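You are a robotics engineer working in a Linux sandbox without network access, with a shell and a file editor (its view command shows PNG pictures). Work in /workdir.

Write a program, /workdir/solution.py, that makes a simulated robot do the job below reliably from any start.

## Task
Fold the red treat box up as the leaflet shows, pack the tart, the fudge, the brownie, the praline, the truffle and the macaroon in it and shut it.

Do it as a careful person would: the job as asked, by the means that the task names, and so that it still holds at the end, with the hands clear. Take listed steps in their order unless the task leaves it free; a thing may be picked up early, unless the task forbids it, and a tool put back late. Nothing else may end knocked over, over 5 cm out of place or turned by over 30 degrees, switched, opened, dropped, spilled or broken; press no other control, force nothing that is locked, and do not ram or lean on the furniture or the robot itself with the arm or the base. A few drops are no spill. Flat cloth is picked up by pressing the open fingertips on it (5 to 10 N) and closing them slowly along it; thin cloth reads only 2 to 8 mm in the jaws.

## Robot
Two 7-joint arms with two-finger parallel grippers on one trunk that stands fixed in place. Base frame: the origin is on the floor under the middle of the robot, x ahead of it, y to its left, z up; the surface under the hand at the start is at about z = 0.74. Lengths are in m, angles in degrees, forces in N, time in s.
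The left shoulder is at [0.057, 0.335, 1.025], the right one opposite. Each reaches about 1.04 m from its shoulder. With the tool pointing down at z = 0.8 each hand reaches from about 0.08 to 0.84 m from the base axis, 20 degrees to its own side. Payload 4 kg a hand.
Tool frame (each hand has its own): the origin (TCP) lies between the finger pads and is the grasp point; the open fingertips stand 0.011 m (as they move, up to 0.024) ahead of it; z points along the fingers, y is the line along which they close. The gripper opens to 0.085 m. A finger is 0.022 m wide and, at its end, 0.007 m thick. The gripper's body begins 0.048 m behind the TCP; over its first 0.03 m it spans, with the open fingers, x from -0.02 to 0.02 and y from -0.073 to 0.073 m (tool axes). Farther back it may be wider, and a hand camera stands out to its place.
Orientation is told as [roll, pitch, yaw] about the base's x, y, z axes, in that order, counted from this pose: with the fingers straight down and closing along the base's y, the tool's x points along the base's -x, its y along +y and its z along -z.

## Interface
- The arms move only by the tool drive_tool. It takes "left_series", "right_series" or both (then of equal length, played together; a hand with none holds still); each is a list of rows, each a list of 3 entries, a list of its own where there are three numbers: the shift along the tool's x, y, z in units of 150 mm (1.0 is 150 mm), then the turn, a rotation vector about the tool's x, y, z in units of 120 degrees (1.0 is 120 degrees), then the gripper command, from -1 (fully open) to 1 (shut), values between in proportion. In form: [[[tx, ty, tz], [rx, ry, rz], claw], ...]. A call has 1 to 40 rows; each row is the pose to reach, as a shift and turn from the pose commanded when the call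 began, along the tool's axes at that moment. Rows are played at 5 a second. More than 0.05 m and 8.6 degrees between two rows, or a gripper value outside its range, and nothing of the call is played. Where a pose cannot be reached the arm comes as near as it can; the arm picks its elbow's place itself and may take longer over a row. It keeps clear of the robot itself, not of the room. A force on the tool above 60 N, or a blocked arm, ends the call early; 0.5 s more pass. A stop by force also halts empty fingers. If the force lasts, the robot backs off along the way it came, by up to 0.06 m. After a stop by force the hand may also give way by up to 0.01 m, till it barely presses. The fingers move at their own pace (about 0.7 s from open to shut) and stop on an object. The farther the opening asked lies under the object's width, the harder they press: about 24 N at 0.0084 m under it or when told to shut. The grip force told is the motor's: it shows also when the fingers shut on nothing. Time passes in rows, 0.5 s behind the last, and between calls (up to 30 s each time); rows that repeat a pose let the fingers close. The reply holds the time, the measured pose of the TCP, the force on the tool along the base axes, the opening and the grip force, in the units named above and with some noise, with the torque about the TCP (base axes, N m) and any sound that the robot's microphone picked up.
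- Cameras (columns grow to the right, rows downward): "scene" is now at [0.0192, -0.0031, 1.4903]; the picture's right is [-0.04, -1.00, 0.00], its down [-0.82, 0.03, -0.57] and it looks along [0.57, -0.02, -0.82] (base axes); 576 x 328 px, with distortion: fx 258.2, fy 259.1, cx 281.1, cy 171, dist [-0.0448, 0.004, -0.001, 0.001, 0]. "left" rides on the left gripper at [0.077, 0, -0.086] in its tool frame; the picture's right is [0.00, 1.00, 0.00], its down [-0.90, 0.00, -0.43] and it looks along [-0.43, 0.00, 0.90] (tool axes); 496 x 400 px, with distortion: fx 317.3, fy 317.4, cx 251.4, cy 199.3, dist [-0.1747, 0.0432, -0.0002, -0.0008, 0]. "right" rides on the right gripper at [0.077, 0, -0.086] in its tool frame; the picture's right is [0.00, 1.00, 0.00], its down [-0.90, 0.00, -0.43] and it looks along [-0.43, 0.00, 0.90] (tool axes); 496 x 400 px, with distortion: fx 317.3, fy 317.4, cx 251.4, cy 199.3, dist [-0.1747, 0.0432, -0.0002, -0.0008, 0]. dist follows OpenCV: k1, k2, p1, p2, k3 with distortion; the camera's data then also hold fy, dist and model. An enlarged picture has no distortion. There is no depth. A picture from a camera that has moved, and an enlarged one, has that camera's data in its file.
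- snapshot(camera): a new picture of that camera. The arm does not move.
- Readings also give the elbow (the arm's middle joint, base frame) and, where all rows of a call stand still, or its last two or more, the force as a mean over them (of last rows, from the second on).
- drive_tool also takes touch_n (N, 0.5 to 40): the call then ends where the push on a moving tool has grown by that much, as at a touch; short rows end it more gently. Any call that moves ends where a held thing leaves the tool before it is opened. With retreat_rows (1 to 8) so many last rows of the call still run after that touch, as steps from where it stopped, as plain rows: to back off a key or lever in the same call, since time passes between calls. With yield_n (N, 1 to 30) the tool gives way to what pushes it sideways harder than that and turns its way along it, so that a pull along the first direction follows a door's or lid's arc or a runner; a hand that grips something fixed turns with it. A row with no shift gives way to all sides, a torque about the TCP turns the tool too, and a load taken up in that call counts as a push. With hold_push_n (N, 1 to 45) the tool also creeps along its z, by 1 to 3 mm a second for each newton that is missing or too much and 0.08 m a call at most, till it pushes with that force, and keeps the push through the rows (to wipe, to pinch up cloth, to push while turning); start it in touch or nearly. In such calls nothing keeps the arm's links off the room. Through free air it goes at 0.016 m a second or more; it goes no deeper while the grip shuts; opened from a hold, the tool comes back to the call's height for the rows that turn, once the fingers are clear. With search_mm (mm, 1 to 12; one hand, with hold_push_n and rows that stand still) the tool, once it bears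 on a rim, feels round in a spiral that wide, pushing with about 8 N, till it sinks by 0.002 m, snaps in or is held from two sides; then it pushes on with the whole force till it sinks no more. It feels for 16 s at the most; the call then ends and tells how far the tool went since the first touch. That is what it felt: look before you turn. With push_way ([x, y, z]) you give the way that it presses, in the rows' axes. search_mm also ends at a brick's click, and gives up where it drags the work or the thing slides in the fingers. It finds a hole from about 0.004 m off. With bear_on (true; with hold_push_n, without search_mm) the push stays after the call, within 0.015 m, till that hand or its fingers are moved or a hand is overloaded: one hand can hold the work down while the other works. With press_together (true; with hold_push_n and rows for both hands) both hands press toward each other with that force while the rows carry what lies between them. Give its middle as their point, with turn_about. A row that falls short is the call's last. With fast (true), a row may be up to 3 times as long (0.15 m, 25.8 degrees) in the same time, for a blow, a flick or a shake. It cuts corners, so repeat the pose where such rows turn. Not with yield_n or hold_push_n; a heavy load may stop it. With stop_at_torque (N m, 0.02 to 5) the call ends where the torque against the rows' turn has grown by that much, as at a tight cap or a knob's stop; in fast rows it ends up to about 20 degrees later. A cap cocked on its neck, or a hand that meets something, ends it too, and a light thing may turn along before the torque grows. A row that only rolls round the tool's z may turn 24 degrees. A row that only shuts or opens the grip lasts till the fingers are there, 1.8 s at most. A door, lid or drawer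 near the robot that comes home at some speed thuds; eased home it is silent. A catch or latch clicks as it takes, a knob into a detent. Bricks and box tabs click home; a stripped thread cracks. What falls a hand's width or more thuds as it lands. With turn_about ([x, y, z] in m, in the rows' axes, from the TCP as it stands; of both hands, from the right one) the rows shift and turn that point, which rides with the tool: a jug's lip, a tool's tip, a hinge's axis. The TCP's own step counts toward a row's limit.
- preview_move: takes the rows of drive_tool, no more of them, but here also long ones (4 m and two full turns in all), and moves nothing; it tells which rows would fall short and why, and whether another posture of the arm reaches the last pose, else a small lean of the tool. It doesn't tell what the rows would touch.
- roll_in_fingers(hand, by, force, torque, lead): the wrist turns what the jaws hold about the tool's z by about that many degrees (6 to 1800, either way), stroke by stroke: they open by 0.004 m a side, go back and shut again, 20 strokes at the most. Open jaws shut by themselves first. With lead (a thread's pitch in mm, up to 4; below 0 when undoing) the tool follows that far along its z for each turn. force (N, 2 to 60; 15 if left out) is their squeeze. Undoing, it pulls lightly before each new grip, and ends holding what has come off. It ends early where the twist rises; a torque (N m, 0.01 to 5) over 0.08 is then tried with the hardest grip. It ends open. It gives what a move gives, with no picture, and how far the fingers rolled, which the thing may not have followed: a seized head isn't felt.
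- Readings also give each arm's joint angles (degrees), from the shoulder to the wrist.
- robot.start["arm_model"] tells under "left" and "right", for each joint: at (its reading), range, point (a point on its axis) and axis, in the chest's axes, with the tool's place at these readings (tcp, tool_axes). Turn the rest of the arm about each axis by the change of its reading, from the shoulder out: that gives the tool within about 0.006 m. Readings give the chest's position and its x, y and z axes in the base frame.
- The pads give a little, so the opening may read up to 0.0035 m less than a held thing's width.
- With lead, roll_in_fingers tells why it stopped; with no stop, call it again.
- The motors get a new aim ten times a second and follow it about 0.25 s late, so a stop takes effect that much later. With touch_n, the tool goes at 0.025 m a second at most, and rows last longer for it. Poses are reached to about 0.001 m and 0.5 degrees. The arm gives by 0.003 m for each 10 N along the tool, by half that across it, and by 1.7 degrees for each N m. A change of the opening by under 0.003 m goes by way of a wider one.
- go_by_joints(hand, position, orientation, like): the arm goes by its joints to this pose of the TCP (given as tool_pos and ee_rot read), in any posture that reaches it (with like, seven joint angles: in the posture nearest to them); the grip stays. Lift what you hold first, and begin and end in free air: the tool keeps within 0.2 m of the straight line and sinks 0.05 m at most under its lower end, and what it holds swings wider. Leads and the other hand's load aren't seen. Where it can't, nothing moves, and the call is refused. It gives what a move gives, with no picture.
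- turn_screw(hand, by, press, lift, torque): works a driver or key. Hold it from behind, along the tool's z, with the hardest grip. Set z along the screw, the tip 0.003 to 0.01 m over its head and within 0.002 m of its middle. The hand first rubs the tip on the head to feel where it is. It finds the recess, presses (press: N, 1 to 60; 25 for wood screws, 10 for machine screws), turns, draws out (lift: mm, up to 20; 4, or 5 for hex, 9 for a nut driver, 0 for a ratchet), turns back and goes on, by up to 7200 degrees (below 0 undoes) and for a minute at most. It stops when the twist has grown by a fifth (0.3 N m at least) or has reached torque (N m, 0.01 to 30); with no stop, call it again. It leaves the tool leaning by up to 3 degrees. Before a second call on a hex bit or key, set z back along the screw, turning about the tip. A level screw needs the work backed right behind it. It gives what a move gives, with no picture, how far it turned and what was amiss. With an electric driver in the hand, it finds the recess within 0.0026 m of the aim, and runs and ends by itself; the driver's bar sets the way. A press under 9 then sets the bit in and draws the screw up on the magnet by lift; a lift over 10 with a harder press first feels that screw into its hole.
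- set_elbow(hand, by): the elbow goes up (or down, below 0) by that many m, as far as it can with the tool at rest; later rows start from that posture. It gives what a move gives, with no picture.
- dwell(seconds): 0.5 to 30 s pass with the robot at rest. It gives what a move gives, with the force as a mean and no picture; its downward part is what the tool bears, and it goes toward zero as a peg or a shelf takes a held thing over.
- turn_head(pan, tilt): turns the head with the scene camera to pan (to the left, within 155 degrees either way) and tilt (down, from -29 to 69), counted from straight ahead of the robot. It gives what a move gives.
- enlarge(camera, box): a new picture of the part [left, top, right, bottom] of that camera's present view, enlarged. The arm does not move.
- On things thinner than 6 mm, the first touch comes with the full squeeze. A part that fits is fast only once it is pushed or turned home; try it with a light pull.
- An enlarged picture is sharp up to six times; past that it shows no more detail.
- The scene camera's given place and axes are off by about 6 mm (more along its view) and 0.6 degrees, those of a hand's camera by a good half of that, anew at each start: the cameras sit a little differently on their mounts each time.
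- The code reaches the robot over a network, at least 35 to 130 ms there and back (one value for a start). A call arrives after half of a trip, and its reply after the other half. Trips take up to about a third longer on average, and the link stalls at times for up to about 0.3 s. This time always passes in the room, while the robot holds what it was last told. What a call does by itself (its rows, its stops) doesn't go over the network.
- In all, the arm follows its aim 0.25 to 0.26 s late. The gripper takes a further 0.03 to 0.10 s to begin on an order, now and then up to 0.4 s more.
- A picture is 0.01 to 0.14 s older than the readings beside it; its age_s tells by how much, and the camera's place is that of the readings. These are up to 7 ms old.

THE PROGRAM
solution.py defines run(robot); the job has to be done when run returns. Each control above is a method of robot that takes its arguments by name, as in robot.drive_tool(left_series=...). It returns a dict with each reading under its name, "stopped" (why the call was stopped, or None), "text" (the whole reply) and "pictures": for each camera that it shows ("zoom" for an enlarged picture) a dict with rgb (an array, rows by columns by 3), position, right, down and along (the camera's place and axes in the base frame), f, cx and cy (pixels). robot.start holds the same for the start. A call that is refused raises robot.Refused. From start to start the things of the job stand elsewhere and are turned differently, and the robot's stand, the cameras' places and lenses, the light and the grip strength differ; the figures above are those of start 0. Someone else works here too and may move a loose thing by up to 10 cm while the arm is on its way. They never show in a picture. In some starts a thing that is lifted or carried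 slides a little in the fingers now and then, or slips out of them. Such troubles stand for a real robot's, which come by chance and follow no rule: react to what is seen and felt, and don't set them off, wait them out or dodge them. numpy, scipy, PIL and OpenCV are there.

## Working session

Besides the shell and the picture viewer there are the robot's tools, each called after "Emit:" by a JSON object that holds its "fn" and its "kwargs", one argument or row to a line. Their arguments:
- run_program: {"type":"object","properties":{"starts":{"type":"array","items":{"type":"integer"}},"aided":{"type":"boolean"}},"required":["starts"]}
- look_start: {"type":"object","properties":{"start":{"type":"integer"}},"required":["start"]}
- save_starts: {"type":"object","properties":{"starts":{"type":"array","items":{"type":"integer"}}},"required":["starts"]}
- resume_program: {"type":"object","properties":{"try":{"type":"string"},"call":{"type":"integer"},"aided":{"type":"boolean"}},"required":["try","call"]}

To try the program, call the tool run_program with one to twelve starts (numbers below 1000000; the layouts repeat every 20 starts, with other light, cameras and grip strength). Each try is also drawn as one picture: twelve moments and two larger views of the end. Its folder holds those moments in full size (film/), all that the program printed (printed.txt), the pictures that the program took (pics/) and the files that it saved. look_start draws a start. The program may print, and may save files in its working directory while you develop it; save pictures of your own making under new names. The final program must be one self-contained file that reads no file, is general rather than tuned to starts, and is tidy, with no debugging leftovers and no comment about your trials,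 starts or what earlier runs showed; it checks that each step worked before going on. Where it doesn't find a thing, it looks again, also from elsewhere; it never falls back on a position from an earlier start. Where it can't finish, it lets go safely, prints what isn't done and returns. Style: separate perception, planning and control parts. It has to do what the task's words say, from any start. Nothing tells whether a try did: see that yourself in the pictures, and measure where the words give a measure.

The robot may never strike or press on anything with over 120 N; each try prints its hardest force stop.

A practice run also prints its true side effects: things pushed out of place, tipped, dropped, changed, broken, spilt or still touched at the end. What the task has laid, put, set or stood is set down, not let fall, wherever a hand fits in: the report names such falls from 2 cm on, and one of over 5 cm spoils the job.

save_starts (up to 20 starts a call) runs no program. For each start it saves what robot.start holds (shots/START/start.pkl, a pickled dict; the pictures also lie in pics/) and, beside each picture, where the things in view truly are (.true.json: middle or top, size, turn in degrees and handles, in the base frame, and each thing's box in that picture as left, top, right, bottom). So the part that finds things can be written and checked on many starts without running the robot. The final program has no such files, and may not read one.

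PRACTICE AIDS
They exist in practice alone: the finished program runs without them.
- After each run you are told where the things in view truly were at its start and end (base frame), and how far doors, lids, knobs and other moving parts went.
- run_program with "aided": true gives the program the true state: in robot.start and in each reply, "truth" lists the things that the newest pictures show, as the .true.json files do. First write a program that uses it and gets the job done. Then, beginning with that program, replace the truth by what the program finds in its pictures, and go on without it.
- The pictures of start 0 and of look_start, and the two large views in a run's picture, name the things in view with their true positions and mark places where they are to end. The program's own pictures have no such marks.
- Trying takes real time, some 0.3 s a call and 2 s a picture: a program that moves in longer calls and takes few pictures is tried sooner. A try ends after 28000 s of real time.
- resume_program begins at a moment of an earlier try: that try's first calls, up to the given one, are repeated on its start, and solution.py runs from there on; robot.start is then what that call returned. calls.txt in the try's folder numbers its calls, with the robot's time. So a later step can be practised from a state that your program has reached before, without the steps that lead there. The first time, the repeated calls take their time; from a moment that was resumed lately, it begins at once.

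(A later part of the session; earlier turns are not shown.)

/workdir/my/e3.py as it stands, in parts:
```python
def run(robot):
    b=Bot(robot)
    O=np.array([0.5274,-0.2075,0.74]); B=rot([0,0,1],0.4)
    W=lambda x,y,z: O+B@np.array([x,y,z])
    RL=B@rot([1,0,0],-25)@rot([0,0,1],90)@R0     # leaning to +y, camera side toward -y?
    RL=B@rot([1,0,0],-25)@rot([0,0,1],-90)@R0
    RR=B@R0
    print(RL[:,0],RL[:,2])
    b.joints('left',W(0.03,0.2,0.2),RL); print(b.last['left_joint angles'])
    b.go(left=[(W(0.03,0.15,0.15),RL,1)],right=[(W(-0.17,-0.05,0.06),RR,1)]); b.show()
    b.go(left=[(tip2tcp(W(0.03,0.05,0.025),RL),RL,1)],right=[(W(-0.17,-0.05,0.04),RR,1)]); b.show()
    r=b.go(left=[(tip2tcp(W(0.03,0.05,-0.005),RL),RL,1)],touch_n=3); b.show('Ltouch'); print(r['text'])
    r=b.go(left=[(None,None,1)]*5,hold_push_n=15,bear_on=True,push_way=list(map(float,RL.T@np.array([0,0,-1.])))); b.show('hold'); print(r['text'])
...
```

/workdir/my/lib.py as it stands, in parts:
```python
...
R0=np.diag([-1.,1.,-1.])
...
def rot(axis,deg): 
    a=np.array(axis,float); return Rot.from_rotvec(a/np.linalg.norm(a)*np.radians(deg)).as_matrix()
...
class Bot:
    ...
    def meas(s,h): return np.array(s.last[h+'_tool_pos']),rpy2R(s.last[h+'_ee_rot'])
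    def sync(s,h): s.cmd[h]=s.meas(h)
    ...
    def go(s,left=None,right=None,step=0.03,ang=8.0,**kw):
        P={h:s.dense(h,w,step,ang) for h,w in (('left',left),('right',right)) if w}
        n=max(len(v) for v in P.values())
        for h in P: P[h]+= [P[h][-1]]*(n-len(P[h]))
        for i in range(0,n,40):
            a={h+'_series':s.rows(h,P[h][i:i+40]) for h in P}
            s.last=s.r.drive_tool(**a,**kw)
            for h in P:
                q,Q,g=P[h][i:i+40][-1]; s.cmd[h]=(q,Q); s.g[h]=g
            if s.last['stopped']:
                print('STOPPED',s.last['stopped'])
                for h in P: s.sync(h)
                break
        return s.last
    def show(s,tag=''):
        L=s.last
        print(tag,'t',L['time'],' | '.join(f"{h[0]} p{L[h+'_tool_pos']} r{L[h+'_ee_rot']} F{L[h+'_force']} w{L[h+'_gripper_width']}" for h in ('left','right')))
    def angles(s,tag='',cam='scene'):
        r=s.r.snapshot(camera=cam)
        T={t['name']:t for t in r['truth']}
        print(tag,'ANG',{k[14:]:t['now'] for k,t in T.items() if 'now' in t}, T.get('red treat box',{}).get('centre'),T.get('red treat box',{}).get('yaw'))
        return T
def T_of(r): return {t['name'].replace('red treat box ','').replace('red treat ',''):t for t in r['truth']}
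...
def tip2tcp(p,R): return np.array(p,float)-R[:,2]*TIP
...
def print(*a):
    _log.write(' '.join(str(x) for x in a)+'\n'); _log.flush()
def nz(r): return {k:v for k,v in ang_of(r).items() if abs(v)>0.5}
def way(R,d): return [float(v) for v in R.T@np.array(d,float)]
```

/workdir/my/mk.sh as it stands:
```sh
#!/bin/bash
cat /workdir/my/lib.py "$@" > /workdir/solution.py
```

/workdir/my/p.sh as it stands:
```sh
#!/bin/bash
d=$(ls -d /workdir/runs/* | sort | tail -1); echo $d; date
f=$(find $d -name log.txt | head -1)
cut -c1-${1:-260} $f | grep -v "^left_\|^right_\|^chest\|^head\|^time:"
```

Emit:
{"fn": "resume_program", "kwargs": {
  "try": "008_start17",
  "call": 25,
  "aided": true
}}

```text
start 17: the program ran to its end; ended at 158 s after 26 calls; force stops 0; side effects: treats is still touched; picture: runs/009_start17/film.png
truly, at the start (base frame, m): red treat box middle [0.527, -0.206, 0.741], turned -180.0 degrees; tart middle [0.404, 0.087, 0.749], turned 153.0 degrees; red treat box inside top [0.527, -0.208, 0.743], turned -180.0 degrees; fudge middle [0.56, 0.177, 0.749], turned -145.0 degrees; brownie middle [0.401, 0.225, 0.749], turned -163.0 degrees; praline middle [0.539, 0.277, 0.748], turned 130.0 degrees; truffle middle [0.619, 0.058, 0.753], turned -115.0 degrees; macaroon middle [0.625, 0.31, 0.752], turned 7.0 degrees; red treat box front wall middle [0.527, -0.082, 0.741], turned to -0.0 degrees (shut 90.0, open 0.0); red treat box wall top middle [0.527, -0.051, 0.741], turned to -0.0 degrees (shut 90.0, open 0.0); red treat box right side middle [0.408, -0.207, 0.741], turned to 0.0 degrees (shut 90.0, open 0.0); red treat box right front ear middle [0.408, -0.084, 0.741], turned to -0.0 degrees (shut 90.0,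 open 0.0); red treat box left side middle [0.647, -0.206, 0.741], turned to 0.0 degrees (shut 90.0, open 0.0); red treat box inner wall middle [0.526, -0.021, 0.741], turned to -0.0 degrees (shut 90.0, open 0.0); red treat box left front ear middle [0.646, -0.083, 0.741], turned to -0.0 degrees (shut 90.0, open 0.0); red treat box back wall middle [0.528, -0.331, 0.741], turned to -0.0 degrees (shut 90.0, open 0.0)
truly, at the end (base frame, m): red treat box middle [0.537, -0.212, 0.741], turned -178.0 degrees; tart middle [0.404, 0.087, 0.749], turned 153.0 degrees; red treat box inside top [0.537, -0.213, 0.743], turned -178.0 degrees; fudge middle [0.56, 0.177, 0.749], turned -145.0 degrees; brownie middle [0.401, 0.225, 0.749], turned -163.0 degrees; praline middle [0.539, 0.277, 0.748], turned 130.0 degrees; truffle middle [0.619, 0.058, 0.753], turned -115.0 degrees; macaroon middle [0.625, 0.31, 0.752], turned 7.0 degrees; red treat box right side middle [0.418, -0.215, 0.741], turned to 0.0 degrees (shut 90.0, open 0.0); red treat box front wall middle [0.533, -0.087, 0.742], turned to 0.1 degrees (shut 90.0, open 0.0); red treat box right back ear middle [0.421, -0.338, 0.742], turned to 0.1 degrees (shut 90.0, open 0.0); red treat box wall top middle [0.532, -0.057, 0.742], turned to -0.0 degrees (shut 90.0, open 0.0); red treat box left side middle [0.656, -0.208, 0.742], turned to 0.1 degrees (shut 90.0, open 0.0); red treat box left front ear middle [0.652, -0.086, 0.742], turned to 0.1 degrees (shut 90.0, open 0.0); red treat box inner wall middle [0.531, -0.026, 0.742], turned to -0.0 degrees (shut 90.0, open 0.0); red treat box right front ear middle [0.414, -0.093, 0.742], turned to 0.0 degrees (shut 90.0, open 0.0)
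truly, parts that move: red treat box front wall turns from 90 (shut) to 0 (open) degrees: -0 at the start, -0 to 0.1 on the way, 0.1 at the end; red treat box wall top turns from 90 (shut) to 0 (open) degrees: -0 at the start, -0 to -0 on the way, -0 at the end; red treat box right side turns from 90 (shut) to 0 (open) degrees: 0 at the start, 0 to 8 on the way, 0 at the end; red treat box right front ear turns from 90 (shut) to 0 (open) degrees: -0 at the start, -0 to -0 on the way, 0 at the end; red treat box left side turns from 90 (shut) to 0 (open) degrees: 0 at the start, 0 to 0.1 on the way, 0.1 at the end; red treat box inner wall turns from 90 (shut) to 0 (open) degrees: -0 at the start, -0 to -0 on the way, -0 at the end; red treat box left front ear turns from 90 (shut) to 0 (open) degrees: -0 at the start, -0 to 0.1 on the way, 0.1 at the end; red treat box back wall turns from 90 (shut) to 0 (open) degrees: -0 at the start, -0 to -0 on the way, 0 at the end
```

```bash
/workdir/my/p.sh
```

```text
/workdir/runs/009_start17
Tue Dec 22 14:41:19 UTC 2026
 ANG {'right side': 8.0, 'front wall': 0.0, 'right back ear': 0.1, 'wall top': -0.0, 'left side': 0.1, 'left front ear': 0.0, 'inner wall': -0.0, 'right front ear': 0.0} [0.536, -0.211, 0.741] -178.0
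lift 46.6 [0.3936, -0.2588, 0.7866] [-0.1, 0.7, 0.4] [-3.3, 6.0, 32.9] {} [0.537, -0.211, 0.741] 0
 x-0.04 z0.02 49.2 [0.3938, -0.2582, 0.7845] [0.5, -0.3, 0.6] [-2.2, 6.2, 33.2] {} [0.537, -0.211, 0.741] 0
 x-0.03 z0.025 52.0 [0.4035, -0.2589, 0.789] [0.1, -0.7, -0.1] [-1.7, 5.3, 33.8] {} [0.537, -0.211, 0.741] 0
 x-0.02 z0.03 54.8 [0.4135, -0.2583, 0.7948] [-0.1, 0.1, -0.9] [-2.7, 6.0, 34.5] {} [0.537, -0.211, 0.741] 0
back x-0.06 z0.005 58.9 [0.3742, -0.258, 0.7687] [-0.1, -0.6, 0.1] [-1.9, 6.1, 34.1] {} [0.537, -0.211, 0.741] 0
 x-0.02 z0.03 62.3 [0.4137, -0.2589, 0.7937] [-0.7, 0.1, -0.2] [-2.1, 4.6, 34.0] {} [0.537, -0.211, 0.741] 0
 x-0.01 z0.04 65.1 [0.4236, -0.2581, 0.8042] [-0.2, 0.4, -0.7] [-2.5, 5.2, 34.2] {} [0.537, -0.211, 0.741] 0
 x-0.002 z0.04 67.7 [0.4316, -0.2584, 0.8038] [0.6, 0.8, -0.5] [-1.5, 5.1, 33.6] {} [0.537, -0.211, 0.741] 0
back x-0.06 z0.02 71.5 [0.3742, -0.2586, 0.7839] [-0.2, 0.7, 0.2] [-1.1, 5.3, 33.6] {} [0.537, -0.211, 0.741] 0
dwell 73.0 [0.3742, -0.2586, 0.7839] [-0.1, -0.6, 1.0] [-1.3, 4.6, 33.6] {} [0.537, -0.211, 0.741] 0
dwell 78.6 [0.3742, -0.2587, 0.7839] [0.6, 0.0, -0.3] [-1.1, 4.7, 33.3] {} [0.537, -0.211, 0.741] 0
dwell 99.2 [0.3742, -0.2587, 0.7839] [-0.8, -0.5, -0.9] [-1.3, 4.2, 34.0] {} [0.537, -0.211, 0.741] 0
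 x-0.002 z0.04 103.0 [0.4318, -0.2581, 0.8042] [0.1, -0.2, 0.4] [-1.9, 5.3, 33.8] {} [0.537, -0.211, 0.741] 0
 x0.012 z0.04 105.7 [0.4466, -0.2583, 0.8045] [-0.1, 0.6, -0.5] [-1.5, 4.6, 34.5] {} [0.537, -0.211, 0.741] 0
back x-0.04 z0.03 109.3 [0.3943, -0.2587, 0.7942] [0.7, 1.0, -0.3] [-1.8, 5.3, 33.0] {} [0.537, -0.211, 0.741] 0
 x0.012 z0.04 112.9 [0.4462, -0.2591, 0.8038] [-0.8, -0.4, -1.1] [-1.1, 5.0, 33.3] {} [0.537, -0.211, 0.741] 0
 x0.025 z0.035 115.7 [0.4591, -0.2591, 0.7998] [0.2, -0.1, -0.3] [-1.5, 5.2, 34.8] {} [0.537, -0.211, 0.741] 0
back x-0.04 z0.03 119.5 [0.3947, -0.2582, 0.7937] [-0.4, 0.6, -0.6] [-1.9, 4.4, 33.4] {} [0.537, -0.211, 0.741] 0
 x0.025 z0.035 123.3 [0.4595, -0.259, 0.7996] [-0.1, 0.3, 0.0] [-0.6, 4.0, 33.1] {} [0.537, -0.211, 0.741] 0
 x0.035 z0.025 126.1 [0.469, -0.2587, 0.7902] [0.7, -0.4, 1.0] [-1.1, 5.0, 33.8] {} [0.537, -0.211, 0.741] 0
back x-0.04 z0.03 130.0 [0.3944, -0.2588, 0.7943] [0.2, -1.1, 0.2] [-0.6, 4.4, 33.4] {} [0.537, -0.211, 0.741] 0
dwell 131.6 [0.3944, -0.2588, 0.7943] [-0.2, -0.4, -0.3] [-1.5, 4.1, 33.6] {} [0.537, -0.211, 0.741] 0
dwell 137.2 [0.3944, -0.2588, 0.7943] [0.0, -0.2, 0.1] [-0.9, 4.4, 33.0] {} [0.537, -0.212, 0.741] 0
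dwell 157.8 [0.3944, -0.2588, 0.7943] [-0.2, -1.0, 0.6] [-1.3, 3.4, 34.8] {} [0.537, -0.212, 0.741] 0
 ANG {'right side': 0.0, 'front wall': 0.1, 'right back ear': 0.1, 'wall top': -0.0, 'left side': 0.1, 'left front ear': 0.1, 'inner wall': -0.0, 'right front ear': 0.0} [0.537, -0.212, 0.741] -178.0
```

```bash
cd /workdir && cat >> my/lib.py <<'E'
def roll(b,**deg):
    a={}
    n=max(int(np.ceil(abs(d)/22)) for d in deg.values())
    for h,d in deg.items():
        a[h+'_series']=[[[0,0,0],[0,0,-d*i/n/120],b.g[h]] for i in range(1,n+1)]
        p,R=b.cmd[h]; b.cmd[h]=(p,R@rot([0,0,1],-d))
    b.last=b.r.drive_tool(**a)
E
cat > my/e5.py <<'E'
def run(robot):
    b=Bot(robot)
    O=np.array([0.5274,-0.2075,0.74]); B=rot([0,0,1],0.4)
    W=lambda x,y,z: O+B@np.array([x,y,z])
    def sh(tag): 
        r=b.last; T=T_of(r); print(tag,r['time'],r['right_tool_pos'],r['right_force'],r['left_force'],nz(r),T['box']['centre'],T['box']['yaw'])
    RL=B@rot([0,1,0],15)@rot([0,0,1],180)@R0
    RR=B@R0
    b.g={'left':1,'right':1}
    roll(b,left=90); roll(b,left=90)
    b.go(left=[(W(0.06,0.1,0.12),RL,1),(tip2tcp(W(0.055,0,0.02),RL),RL,1)],right=[(W(-0.165,0,0.06),RR,1),(W(-0.165,0,0.03),RR,1)],step=0.045); b.show()
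    r=b.go(left=[(tip2tcp(W(0.055,0,-0.005),RL),RL,1)],touch_n=3); b.show('Ltouch')
    r=b.go(left=[(None,None,1)]*4,hold_push_n=38,bear_on=True,push_way=way(RL,[0,0,-1])); b.show('hold')
    r=b.go(right=[(W(-0.165,0,0.02),RR,1)],touch_n=2); b.show('Rtouch')
    p=b.meas('right')[0]+[0.005,0,0.0002]
    kw=dict(hold_push_n=14,push_way=way(RR,[1,0,0]))
    b.go(right=[(p,RR,1)]*5,**kw); b.sync('right'); sh('press')
    L=0.055
    def arc(a0,a1,n):
        p=b.cmd['right'][0]; f=lambda a: np.array([-L*np.cos(np.radians(a)),0,L*np.sin(np.radians(a))])
        b.go(right=[(p+f(a)-f(a0),RR,1) for a in np.linspace(a0,a1,n+1)[1:]],hold_push_n=14,push_way=way(RR,-f((a0+a1)/2)/L)); b.sync('right'); sh(f'arc {a1}')
    arc(0,15,3); arc(15,30,3); arc(30,45,3)
    p=b.cmd['right'][0]
    b.go(right=[(p+[-0.005,0,0],RR,1),(p+[-0.012,0,-0.005],RR,1),(p+[-0.025,0,-0.015],RR,1)]); sh('rel')
    x0=T_of(b.last)['box']['centre'][0]; y0=p[1]
    def to(x,z,tag='',n=4):
        q=np.array([x0-0.0915-0.011+x,y0,0.74+0.024+z]); b.go(right=[(q,RR,1)]*n,step=0.015); sh(f'{tag} x{x} z{z}')
    to(-0.062,0.003,n=1)
    to(-0.045,0.006); to(-0.035,0.015); to(-0.025,0.025);to(-0.015,0.035); to(-0.06,0.015,'back',1)
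    to(-0.015,0.035); to(-0.002,0.04); to(-0.06,0.02,'back',1)
    to(-0.002,0.04); to(0.012,0.04); to(-0.045,0.03,'back',1)
    to(0.012,0.04); to(0.025,0.035); to(-0.04,0.03,'back',1)
    to(0.025,0.035);to(0.035,0.025); to(-0.04,0.03,'back',1)
    for s in (1,4):
        r=b.last=robot.dwell(seconds=s); sh('dwell')
    b.angles()
E
my/mk.sh my/e5.py
```

```text
(no output)
```

Emit:
{"fn": "run_program", "kwargs": {
  "starts": [17],
  "aided": true
}}

```text
start 17: the program ran to its end; ended at 53 s after 32 calls; force stops 0; side effects: none; picture: runs/010_start17/film.png
truly, at the start (base frame, m): red treat box middle [0.527, -0.206, 0.741], turned -180.0 degrees; tart middle [0.404, 0.087, 0.749], turned 153.0 degrees; red treat box inside top [0.527, -0.208, 0.743], turned -180.0 degrees; fudge middle [0.56, 0.177, 0.749], turned -145.0 degrees; brownie middle [0.401, 0.225, 0.749], turned -163.0 degrees; praline middle [0.539, 0.277, 0.748], turned 130.0 degrees; truffle middle [0.619, 0.058, 0.753], turned -115.0 degrees; macaroon middle [0.625, 0.31, 0.752], turned 7.0 degrees; red treat box front wall middle [0.527, -0.082, 0.741], turned to -0.0 degrees (shut 90.0, open 0.0); red treat box wall top middle [0.527, -0.051, 0.741], turned to -0.0 degrees (shut 90.0, open 0.0); red treat box right side middle [0.408, -0.207, 0.741], turned to 0.0 degrees (shut 90.0, open 0.0); red treat box right front ear middle [0.408, -0.084, 0.741], turned to -0.0 degrees (shut 90.0, open 0.0); red treat box left side middle [0.647, -0.206, 0.741], turned to 0.0 degrees (shut 90.0, open 0.0); red treat box inner wall middle [0.526, -0.021, 0.741], turned to -0.0 degrees (shut 90.0, open 0.0); red treat box left front ear middle [0.646, -0.083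, 0.741], turned to -0.0 degrees (shut 90.0, open 0.0); red treat box back wall middle [0.528, -0.331, 0.741], turned to -0.0 degrees (shut 90.0, open 0.0)
truly, at the end (base frame, m): red treat box middle [0.556, -0.209, 0.742], turned 178.0 degrees; tart middle [0.404, 0.087, 0.749], turned 153.0 degrees; red treat box inside top [0.556, -0.211, 0.743], turned 178.0 degrees; fudge middle [0.56, 0.177, 0.749], turned -145.0 degrees; brownie middle [0.401, 0.225, 0.749], turned -163.0 degrees; praline middle [0.539, 0.277, 0.748], turned 130.0 degrees; truffle middle [0.619, 0.058, 0.753], turned -115.0 degrees; macaroon middle [0.625, 0.31, 0.752], turned 7.0 degrees; red treat box right side middle [0.437, -0.204, 0.742], turned to -0.0 degrees (shut 90.0, open 0.0); red treat box front wall middle [0.561, -0.085, 0.742], turned to -0.0 degrees (shut 90.0, open 0.0); red treat box wall top middle [0.562, -0.054, 0.742], turned to -0.0 degrees (shut 90.0, open 0.0); red treat box inner wall middle [0.564, -0.024, 0.742], turned to -0.0 degrees (shut 90.0, open 0.0); red treat box left front ear middle [0.68, -0.092, 0.742], turned to 0.0 degrees (shut 90.0, open 0.0); red treat box right back ear middle [0.432, -0.327, 0.742], turned to 0.0 degrees (shut 90.0, open 0.0); red treat box right front ear middle [0.442, -0.082, 0.742], turned to 0.0 degrees (shut 90.0, open 0.0); red treat box left side middle [0.675, -0.214, 0.742], turned to 0.0 degrees (shut 90.0, open 0.0)
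truly, parts that move: red treat box front wall turns from 90 (shut) to 0 (open) degrees: -0 at the start, -0 to -0 on the way, -0 at the end; red treat box wall top turns from 90 (shut) to 0 (open) degrees: -0 at the start, -0 to -0 on the way, -0 at the end; red treat box right side turns from 90 (shut) to 0 (open) degrees: 0 at the start, 0 to 0 on the way, -0 at the end; red treat box right front ear turns from 90 (shut) to 0 (open) degrees: -0 at the start, -0 to -0 on the way, 0 at the end; red treat box left side turns from 90 (shut) to 0 (open) degrees: 0 at the start, 0 to 0 on the way, 0 at the end; red treat box inner wall turns from 90 (shut) to 0 (open) degrees: -0 at the start, -0 to -0 on the way, -0 at the end; red treat box left front ear turns from 90 (shut) to 0 (open) degrees: -0 at the start, -0 to -0 on the way, 0 at the end; red treat box back wall turns from 90 (shut) to 0 (open) degrees: -0 at the start, -0 to -0 on the way, -0 at the end
```

```bash
/workdir/my/p.sh
```

```text
/workdir/runs/010_start17
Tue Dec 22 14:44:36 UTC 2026
 t 7.3 l p[0.5782, -0.0814, 0.8726] r[0.2, -13.8, -179.8] F[0.3, -0.9, 0.2] w0.0 | r p[0.3622, -0.2087, 0.7703] r[0.2, 0.2, 0.4] F[-0.1, -0.1, -0.1] w0.0
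Ltouch t 8.9 l p[0.5791, -0.0815, 0.8485] r[0.0, -14.0, -179.8] F[0.3, 0.3, 0.5] w0.0 | r p[0.3622, -0.2087, 0.7703] r[0.2, 0.2, 0.4] F[0.4, -1.4, -0.2] w0.0
hold t 10.3 l p[0.579, -0.0809, 0.8239] r[0.0, -14.0, -179.8] F[-1.4, 0.4, -0.8] w0.0 | r p[0.3622, -0.2087, 0.7703] r[0.2, 0.2, 0.4] F[-0.4, -0.1, -0.3] w0.0
STOPPED stopped in row 1 (right hand): the force on the tool changed by as much as was asked; the commanded pose now lies on the row's line, as far along as the tool got
Rtouch t 11.5 l p[0.5793, -0.0812, 0.8115] r[0.0, -14.0, -179.8] F[0.0, 1.0, 0.0] w0.0 | r p[0.3618, -0.2088, 0.7639] r[0.2, 0.2, 0.4] F[-0.7, 0.7, 2.4] w0.0
press 13.1 [0.3959, -0.2087, 0.7642] [-0.2, 0.5, 0.7] [0.1, 0.2, 0.3] {} [0.554, -0.209, 0.742] 178.0
arc 15 14.3 [0.4154, -0.2084, 0.7758] [-0.1, 0.8, 0.6] [-0.2, 0.3, 0.0] {} [0.556, -0.209, 0.742] 178.0
arc 30 15.5 [0.4368, -0.2086, 0.7822] [-0.9, 0.0, -0.7] [0.0, 0.3, -0.1] {} [0.556, -0.209, 0.742] 178.0
arc 45 16.7 [0.4567, -0.2085, 0.7846] [-0.4, 0.9, -0.4] [-0.3, 0.2, -0.8] {} [0.556, -0.209, 0.742] 178.0
rel 17.8 [0.4316, -0.2092, 0.7694] [-0.2, -0.1, 0.8] [0.1, 0.6, 0.4] {} [0.556, -0.209, 0.742] 178.0
 x-0.062 z0.003 19.0 [0.3916, -0.2087, 0.768] [-0.2, 0.5, -0.3] [0.5, -0.5, 0.2] {} [0.556, -0.209, 0.742] 178.0
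 x-0.045 z0.006 20.6 [0.4085, -0.208, 0.7709] [0.6, 0.6, 0.0] [-0.9, 1.2, -0.2] {} [0.556, -0.209, 0.742] 178.0
 x-0.035 z0.015 22.0 [0.4186, -0.2094, 0.7798] [0.1, -0.8, -0.5] [0.4, -0.2, -0.2] {} [0.556, -0.209, 0.742] 178.0
 x-0.025 z0.025 23.4 [0.4288, -0.2083, 0.7894] [0.4, 0.4, 0.2] [0.2, -0.1, 1.0] {} [0.556, -0.209, 0.742] 178.0
 x-0.015 z0.035 24.8 [0.4389, -0.2087, 0.7999] [-0.5, -1.1, 0.1] [0.9, -1.0, -0.2] {} [0.556, -0.209, 0.742] 178.0
back x-0.06 z0.015 26.1 [0.3939, -0.2089, 0.7796] [0.1, 0.7, 1.1] [-0.6, -0.2, -0.3] {} [0.556, -0.209, 0.742] 178.0
 x-0.015 z0.035 28.1 [0.4388, -0.2088, 0.7998] [-0.8, -0.3, 0.4] [0.0, 0.7, 0.9] {} [0.556, -0.209, 0.742] 178.0
 x-0.002 z0.04 29.5 [0.452, -0.209, 0.8051] [0.3, 0.4, -0.1] [0.2, -0.4, 0.6] {} [0.556, -0.209, 0.742] 178.0
back x-0.06 z0.02 31.1 [0.3943, -0.209, 0.785] [0.0, -0.6, -0.3] [0.0, 0.7, 0.7] {} [0.556, -0.209, 0.742] 178.0
 x-0.002 z0.04 33.3 [0.4518, -0.2079, 0.8044] [0.4, 0.3, -0.2] [0.0, -0.2, -0.7] {} [0.556, -0.209, 0.742] 178.0
 x0.012 z0.04 34.7 [0.4658, -0.2084, 0.8043] [0.3, 0.6, 0.0] [-0.1, 0.6, -0.3] {} [0.556, -0.209, 0.742] 178.0
back x-0.045 z0.03 36.1 [0.409, -0.2089, 0.7951] [0.2, 0.1, 0.0] [0.0, 0.3, 0.0] {} [0.556, -0.209, 0.742] 178.0
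 x0.012 z0.04 38.0 [0.4656, -0.2085, 0.8048] [0.6, -0.4, -0.6] [0.0, -0.7, 0.3] {} [0.556, -0.209, 0.742] 178.0
 x0.025 z0.035 39.4 [0.4787, -0.2082, 0.7994] [-0.5, 0.2, 0.0] [-0.2, -0.4, -0.3] {} [0.556, -0.209, 0.742] 178.0
back x-0.04 z0.03 41.0 [0.4139, -0.2081, 0.7951] [0.2, -0.7, 0.6] [-0.8, -0.4, -0.8] {} [0.556, -0.209, 0.742] 178.0
 x0.025 z0.035 43.2 [0.4788, -0.2081, 0.7992] [-0.1, 0.0, -0.5] [0.3, -0.1, 0.1] {} [0.556, -0.209, 0.742] 178.0
 x0.035 z0.025 44.6 [0.4886, -0.2087, 0.7896] [0.0, -0.5, -0.3] [-0.1, -1.2, -0.2] {} [0.556, -0.209, 0.742] 178.0
back x-0.04 z0.03 46.4 [0.4136, -0.2092, 0.7956] [0.0, 0.4, -0.3] [0.0, 0.1, 0.1] {} [0.556, -0.209, 0.742] 178.0
dwell 47.9 [0.4137, -0.2092, 0.7952] [0.2, 0.3, -0.4] [-0.7, -0.4, 0.2] {} [0.556, -0.209, 0.742] 178.0
dwell 52.5 [0.4137, -0.2092, 0.7953] [0.7, 0.7, -0.4] [0.3, 0.2, 0.2] {} [0.556, -0.209, 0.742] 178.0
 ANG {'right side': -0.0, 'front wall': -0.0, 'wall top': -0.0, 'inner wall': -0.0, 'left front ear': 0.0, 'right back ear': 0.0, 'right front ear': 0.0, 'left side': 0.0} [0.556, -0.209, 0.742] 178.0
```

```bash
cd /workdir && ls runs/010_start17/film; python3 -c "
from PIL import Image
import glob
f=sorted(glob.glob('runs/010_start17/film/*.png'))
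a=[Image.open(x) for x in f]; print(a[0].size)
w,h=a[0].size
W=Image.new('RGB',(2*w,h)); W.paste(a[1],(0,0)); W.paste(a[3],(w,0)); W.save('my/m1.png')"
```

```text
00_0s.png
01_7s.png
02_13s.png
03_19s.png
04_25s.png
05_31s.png
06_31s.png
07_38s.png
08_43s.png
09_53s.png
10_53s.png
11_53s.png
(640, 400)
```

View /workdir/my/m1.png

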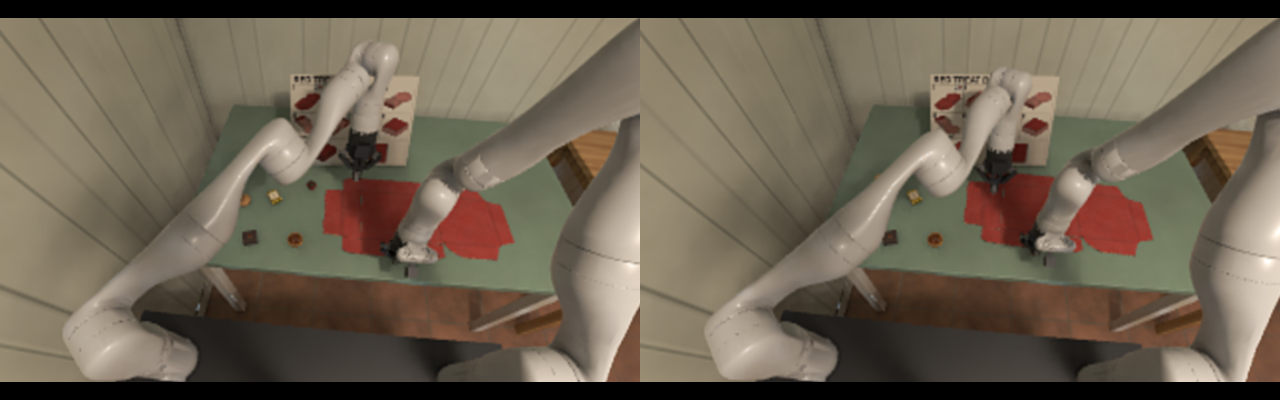

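```bash
cd /workdir && python3 - <<'E'
s=open('my/lib.py').read()
s=s.replace("""            if s.last['stopped']:
                print('STOPPED',s.last['stopped'])
                for h in P: s.sync(h)
                break
""","""            extra=[l for l in s.last['text'].split('\\n') if not l.startswith(('time','left','right','chest','head','stopped in row'))]
            if extra: print('NOTE',extra)
            if s.last['stopped']:
                if 'touch_n' not in kw: print('STOPPED',s.last['stopped'])
                for h in P: s.sync(h)
                break
            if not kw:
                for h in P:
                    e=np.linalg.norm(s.meas(h)[0]-s.cmd[h][0])
                    if e>0.015: print('SHORT',h,e,s.last['text']); raise SystemExit
""")
open('my/lib.py','w').write(s)
s=open('my/e5.py').read()
s=s.replace("RL=B@rot([0,1,0],15)@rot","RL=B@rot([1,0,0],-25)@rot").replace("W(0.055,0,","W(0.05,0.03,").replace("W(-0.165,0,","W(-0.165,0.03,")
open('my/e5.py','w').write(s)
E
my/mk.sh my/e5.py
```

```text
(no output)
```

Emit:
{"fn": "run_program", "kwargs": {
  "starts": [17],
  "aided": true
}}

```text
start 17: the program ran to its end; ended at 53 s after 32 calls; force stops 0; side effects: treats is still touched; picture: runs/011_start17/film.png
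truly, at the start (base frame, m): red treat box middle [0.527, -0.206, 0.741], turned -180.0 degrees; tart middle [0.404, 0.087, 0.749], turned 153.0 degrees; red treat box inside top [0.527, -0.208, 0.743], turned -180.0 degrees; fudge middle [0.56, 0.177, 0.749], turned -145.0 degrees; brownie middle [0.401, 0.225, 0.749], turned -163.0 degrees; praline middle [0.539, 0.277, 0.748], turned 130.0 degrees; truffle middle [0.619, 0.058, 0.753], turned -115.0 degrees; macaroon middle [0.625, 0.31, 0.752], turned 7.0 degrees; red treat box front wall middle [0.527, -0.082, 0.741], turned to -0.0 degrees (shut 90.0, open 0.0); red treat box wall top middle [0.527, -0.051, 0.741], turned to -0.0 degrees (shut 90.0, open 0.0); red treat box right side middle [0.408, -0.207, 0.741], turned to 0.0 degrees (shut 90.0, open 0.0); red treat box right front ear middle [0.408, -0.084, 0.741], turned to -0.0 degrees (shut 90.0, open 0.0); red treat box left side middle [0.647, -0.206, 0.741], turned to 0.0 degrees (shut 90.0, open 0.0); red treat box inner wall middle [0.526, -0.021, 0.741], turned to -0.0 degrees (shut 90.0, open 0.0); red treat box left front ear middle [0.646, -0.083, 0.741], turned to -0.0 degrees (shut 90.0, open 0.0); red treat box back wall middle [0.528, -0.331, 0.741], turned to -0.0 degrees (shut 90.0, open 0.0)
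truly, at the end (base frame, m): red treat box middle [0.54, -0.212, 0.741], turned -180.0 degrees; tart middle [0.404, 0.087, 0.749], turned 153.0 degrees; fudge middle [0.56, 0.177, 0.749], turned -145.0 degrees; brownie middle [0.401, 0.225, 0.749], turned -163.0 degrees; praline middle [0.539, 0.277, 0.748], turned 130.0 degrees; truffle middle [0.619, 0.058, 0.753], turned -115.0 degrees; macaroon middle [0.625, 0.31, 0.752], turned 7.0 degrees; red treat box right side middle [0.442, -0.212, 0.768], turned to 77.4 degrees (shut 90.0, open 0.0); red treat box left side middle [0.659, -0.211, 0.742], turned to 0.3 degrees (shut 90.0, open 0.0); red treat box front wall middle [0.539, -0.087, 0.742], turned to 0.1 degrees (shut 90.0, open 0.0); red treat box right front ear middle [0.439, -0.089, 0.768], turned to -6.4 degrees (shut 90.0, open 0.0); red treat box left front ear middle [0.658, -0.089, 0.742], turned to 0.1 degrees (shut 90.0, open 0.0); red treat box wall top middle [0.539, -0.056, 0.742], turned to -0.0 degrees (shut 90.0, open 0.0); red treat box inner wall middle [0.539, -0.026, 0.742], turned to -0.0 degrees (shut 90.0, open 0.0); red treat box right back ear middle [0.439, -0.334, 0.768], turned to -6.4 degrees (shut 90.0, open 0.0); red treat box back wall middle [0.54, -0.336, 0.741], turned to 0.1 degrees (shut 90.0, open 0.0)
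truly, parts that move: red treat box front wall turns from 90 (shut) to 0 (open) degrees: -0 at the start, -0 to 0.1 on the way, 0.1 at the end; red treat box wall top turns from 90 (shut) to 0 (open) degrees: -0 at the start, -0 to -0 on the way, -0 at the end; red treat box right side turns from 90 (shut) to 0 (open) degrees: 0 at the start, 0 to 144.6 on the way, 77.4 at the end; red treat box right front ear turns from 90 (shut) to 0 (open) degrees: -0 at the start, -21.1 to -0 on the way, -6.4 at the end; red treat box left side turns from 90 (shut) to 0 (open) degrees: 0 at the start, 0 to 0.3 on the way, 0.3 at the end; red treat box inner wall turns from 90 (shut) to 0 (open) degrees: -0 at the start, -0 to -0 on the way, -0 at the end; red treat box left front ear turns from 90 (shut) to 0 (open) degrees: -0 at the start, -0 to 0.1 on the way, 0.1 at the end; red treat box back wall turns from 90 (shut) to 0 (open) degrees: -0 at the start, -0 to 0.1 on the way, 0.1 at the end
```

```bash
/workdir/my/p.sh
```

```text
/workdir/runs/011_start17
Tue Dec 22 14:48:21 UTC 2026
 t 6.9 l p[0.5783, -0.1663, 0.7818] r[24.8, 0.0, -179.7] F[0.4, -0.9, 0.7] w0.0 | r p[0.3621, -0.179, 0.77] r[0.1, 0.0, 0.5] F[-0.1, -0.1, -0.1] w0.0
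Ltouch t 8.5 l p[0.5779, -0.1656, 0.7663] r[24.9, 0.0, -179.7] F[-0.5, 0.7, 1.1] w0.0 | r p[0.3621, -0.1789, 0.77] r[0.1, 0.0, 0.5] F[-0.1, 0.3, -0.1] w0.0
hold t 9.9 l p[0.5795, -0.167, 0.7646] r[25.9, 0.4, -179.9] F[-7.2, 7.4, 28.7] w0.0 | r p[0.3616, -0.1788, 0.7703] r[0.1, -0.1, 0.5] F[-0.8, -0.6, -0.4] w0.0
Rtouch t 11.1 l p[0.5797, -0.1671, 0.7645] r[26.1, 0.4, -179.9] F[-9.3, 9.4, 34.5] w0.0 | r p[0.3609, -0.1787, 0.7638] r[0.1, 0.0, 0.4] F[-0.1, 0.0, 0.0] w0.0
press 12.7 [0.376, -0.1801, 0.7638] [-11.8, -0.8, 4.1] [-2.9, 5.7, 35.8] {} [0.533, -0.21, 0.741] -180.0
arc 15 13.9 [0.3785, -0.1806, 0.7755] [-12.4, -1.4, -1.7] [-2.1, 5.6, 36.6] {'right side': 12.1} [0.534, -0.211, 0.741] -180.0
arc 30 15.1 [0.3838, -0.1807, 0.7886] [-13.9, -1.0, 2.5] [1.1, 4.5, 34.7] {'right side': 26.7} [0.535, -0.211, 0.741] -180.0
arc 45 16.3 [0.394, -0.1806, 0.8035] [-13.7, -1.5, 8.0] [1.2, 3.9, 36.8] {'right side': 45.9} [0.535, -0.211, 0.741] -180.0
rel 18.2 [0.3779, -0.1785, 0.7865] [-0.5, 0.0, 0.3] [0.3, 4.7, 36.5] {'right side': 19.1} [0.535, -0.211, 0.741] -180.0
 x-0.062 z0.003 19.2 [0.3795, -0.1792, 0.765] [0.3, -0.2, -0.2] [0.2, 3.9, 37.1] {'right side': 19.1} [0.535, -0.211, 0.741] -180.0
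 x-0.045 z0.006 20.8 [0.3846, -0.1793, 0.7691] [-19.9, 0.4, 7.3] [2.9, 2.6, 35.5] {'right side': 22.9} [0.538, -0.211, 0.741] -180.0
 x-0.035 z0.015 22.2 [0.4018, -0.1797, 0.7781] [-8.1, 0.7, 3.4] [4.1, 3.6, 37.1] {'right side': 50.7} [0.54, -0.211, 0.741] -180.0
 x-0.025 z0.025 23.6 [0.4138, -0.1793, 0.787] [-3.3, 0.1, -1.7] [3.8, 2.8, 38.1] {'right side': 66.0} [0.54, -0.211, 0.741] -180.0
 x-0.015 z0.035 24.9 [0.4239, -0.1794, 0.7972] [-2.1, -0.7, -1.9] [3.2, 2.9, 36.8] {'right side': 77.6} [0.54, -0.211, 0.741] -180.0
back x-0.06 z0.015 26.3 [0.3824, -0.1782, 0.7785] [-0.3, -0.2, -1.0] [4.3, 3.7, 37.3] {'right side': 37.9} [0.54, -0.211, 0.741] -180.0
 x-0.015 z0.035 28.3 [0.4243, -0.1792, 0.7986] [-3.3, 1.1, 0.8] [3.7, 3.8, 37.2] {'right side': 78.0} [0.54, -0.211, 0.741] -180.0
 x-0.002 z0.04 29.7 [0.4362, -0.1799, 0.8025] [-4.1, -0.6, -2.5] [4.0, 3.8, 37.5] {'right side': 91.0} [0.54, -0.211, 0.741] -180.0
back x-0.06 z0.02 31.3 [0.3817, -0.179, 0.7825] [-0.7, 0.2, -0.3] [3.9, 3.8, 37.7] {'right side': 45.3} [0.54, -0.211, 0.741] -180.0
 x-0.002 z0.04 33.5 [0.4367, -0.1792, 0.8021] [-4.5, 0.5, 0.8] [3.4, 4.0, 38.0] {'right side': 92.0} [0.54, -0.211, 0.741] -180.0
 x0.012 z0.04 34.9 [0.4507, -0.1794, 0.8025] [-4.3, -0.1, -0.4] [3.1, 3.4, 38.2] {'right side': 112.4} [0.54, -0.211, 0.741] -180.0
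back x-0.045 z0.03 36.2 [0.3964, -0.179, 0.7931] [-0.1, -0.1, 0.8] [4.3, 3.5, 37.1] {'right side': 56.9} [0.54, -0.211, 0.741] -180.0
 x0.012 z0.04 38.2 [0.4513, -0.1796, 0.8026] [-4.2, -0.6, -1.5] [3.8, 3.9, 37.4] {'right side': 112.8} [0.54, -0.211, 0.741] -180.0
 x0.025 z0.035 39.6 [0.4649, -0.1796, 0.7987] [-3.9, -0.7, 1.4] [4.2, 3.1, 37.3] {'right side': 131.9} [0.54, -0.211, 0.741] -180.0
back x-0.04 z0.03 41.2 [0.4013, -0.1789, 0.7931] [-0.8, -1.2, 0.3] [5.2, 3.1, 37.3] {'right side': 68.0} [0.54, -0.212, 0.741] -180.0
 x0.025 z0.035 43.4 [0.4648, -0.1788, 0.7984] [-2.8, -0.5, 0.4] [3.6, 3.8, 37.6] {'right side': 131.6} [0.54, -0.212, 0.741] -180.0
 x0.035 z0.025 44.8 [0.4721, -0.1789, 0.7913] [-10.1, 0.2, 8.0] [3.8, 3.5, 37.7] {'right side': 144.6, 'right front ear': -21.1, 'right back ear': -21.1} [0.54, -0.212, 0.741] -180.0
back x-0.04 z0.03 46.5 [0.4011, -0.1794, 0.7927] [-0.3, 0.5, -0.1] [3.8, 2.6, 37.1] {'right side': 77.4, 'right front ear': -6.5, 'right back ear': -6.4} [0.54, -0.212, 0.741] -180.0
dwell 48.1 [0.4013, -0.1793, 0.7927] [-1.0, 0.7, 0.4] [4.6, 3.5, 38.8] {'right side': 77.4, 'right front ear': -6.5, 'right back ear': -6.4} [0.54, -0.212, 0.741] -180.0
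dwell 52.7 [0.4013, -0.1793, 0.7927] [0.2, 0.0, -0.5] [3.6, 2.9, 37.6] {'right side': 77.4, 'right front ear': -6.4, 'right back ear': -6.4} [0.54, -0.212, 0.741] -180.0
 ANG {'right side': 77.4, 'left side': 0.3, 'front wall': 0.1, 'right front ear': -6.4, 'left front ear': 0.1, 'wall top': -0.0, 'inner wall': -0.0, 'right back ear': -6.4} [0.54, -0.212, 0.741] -180.0
```

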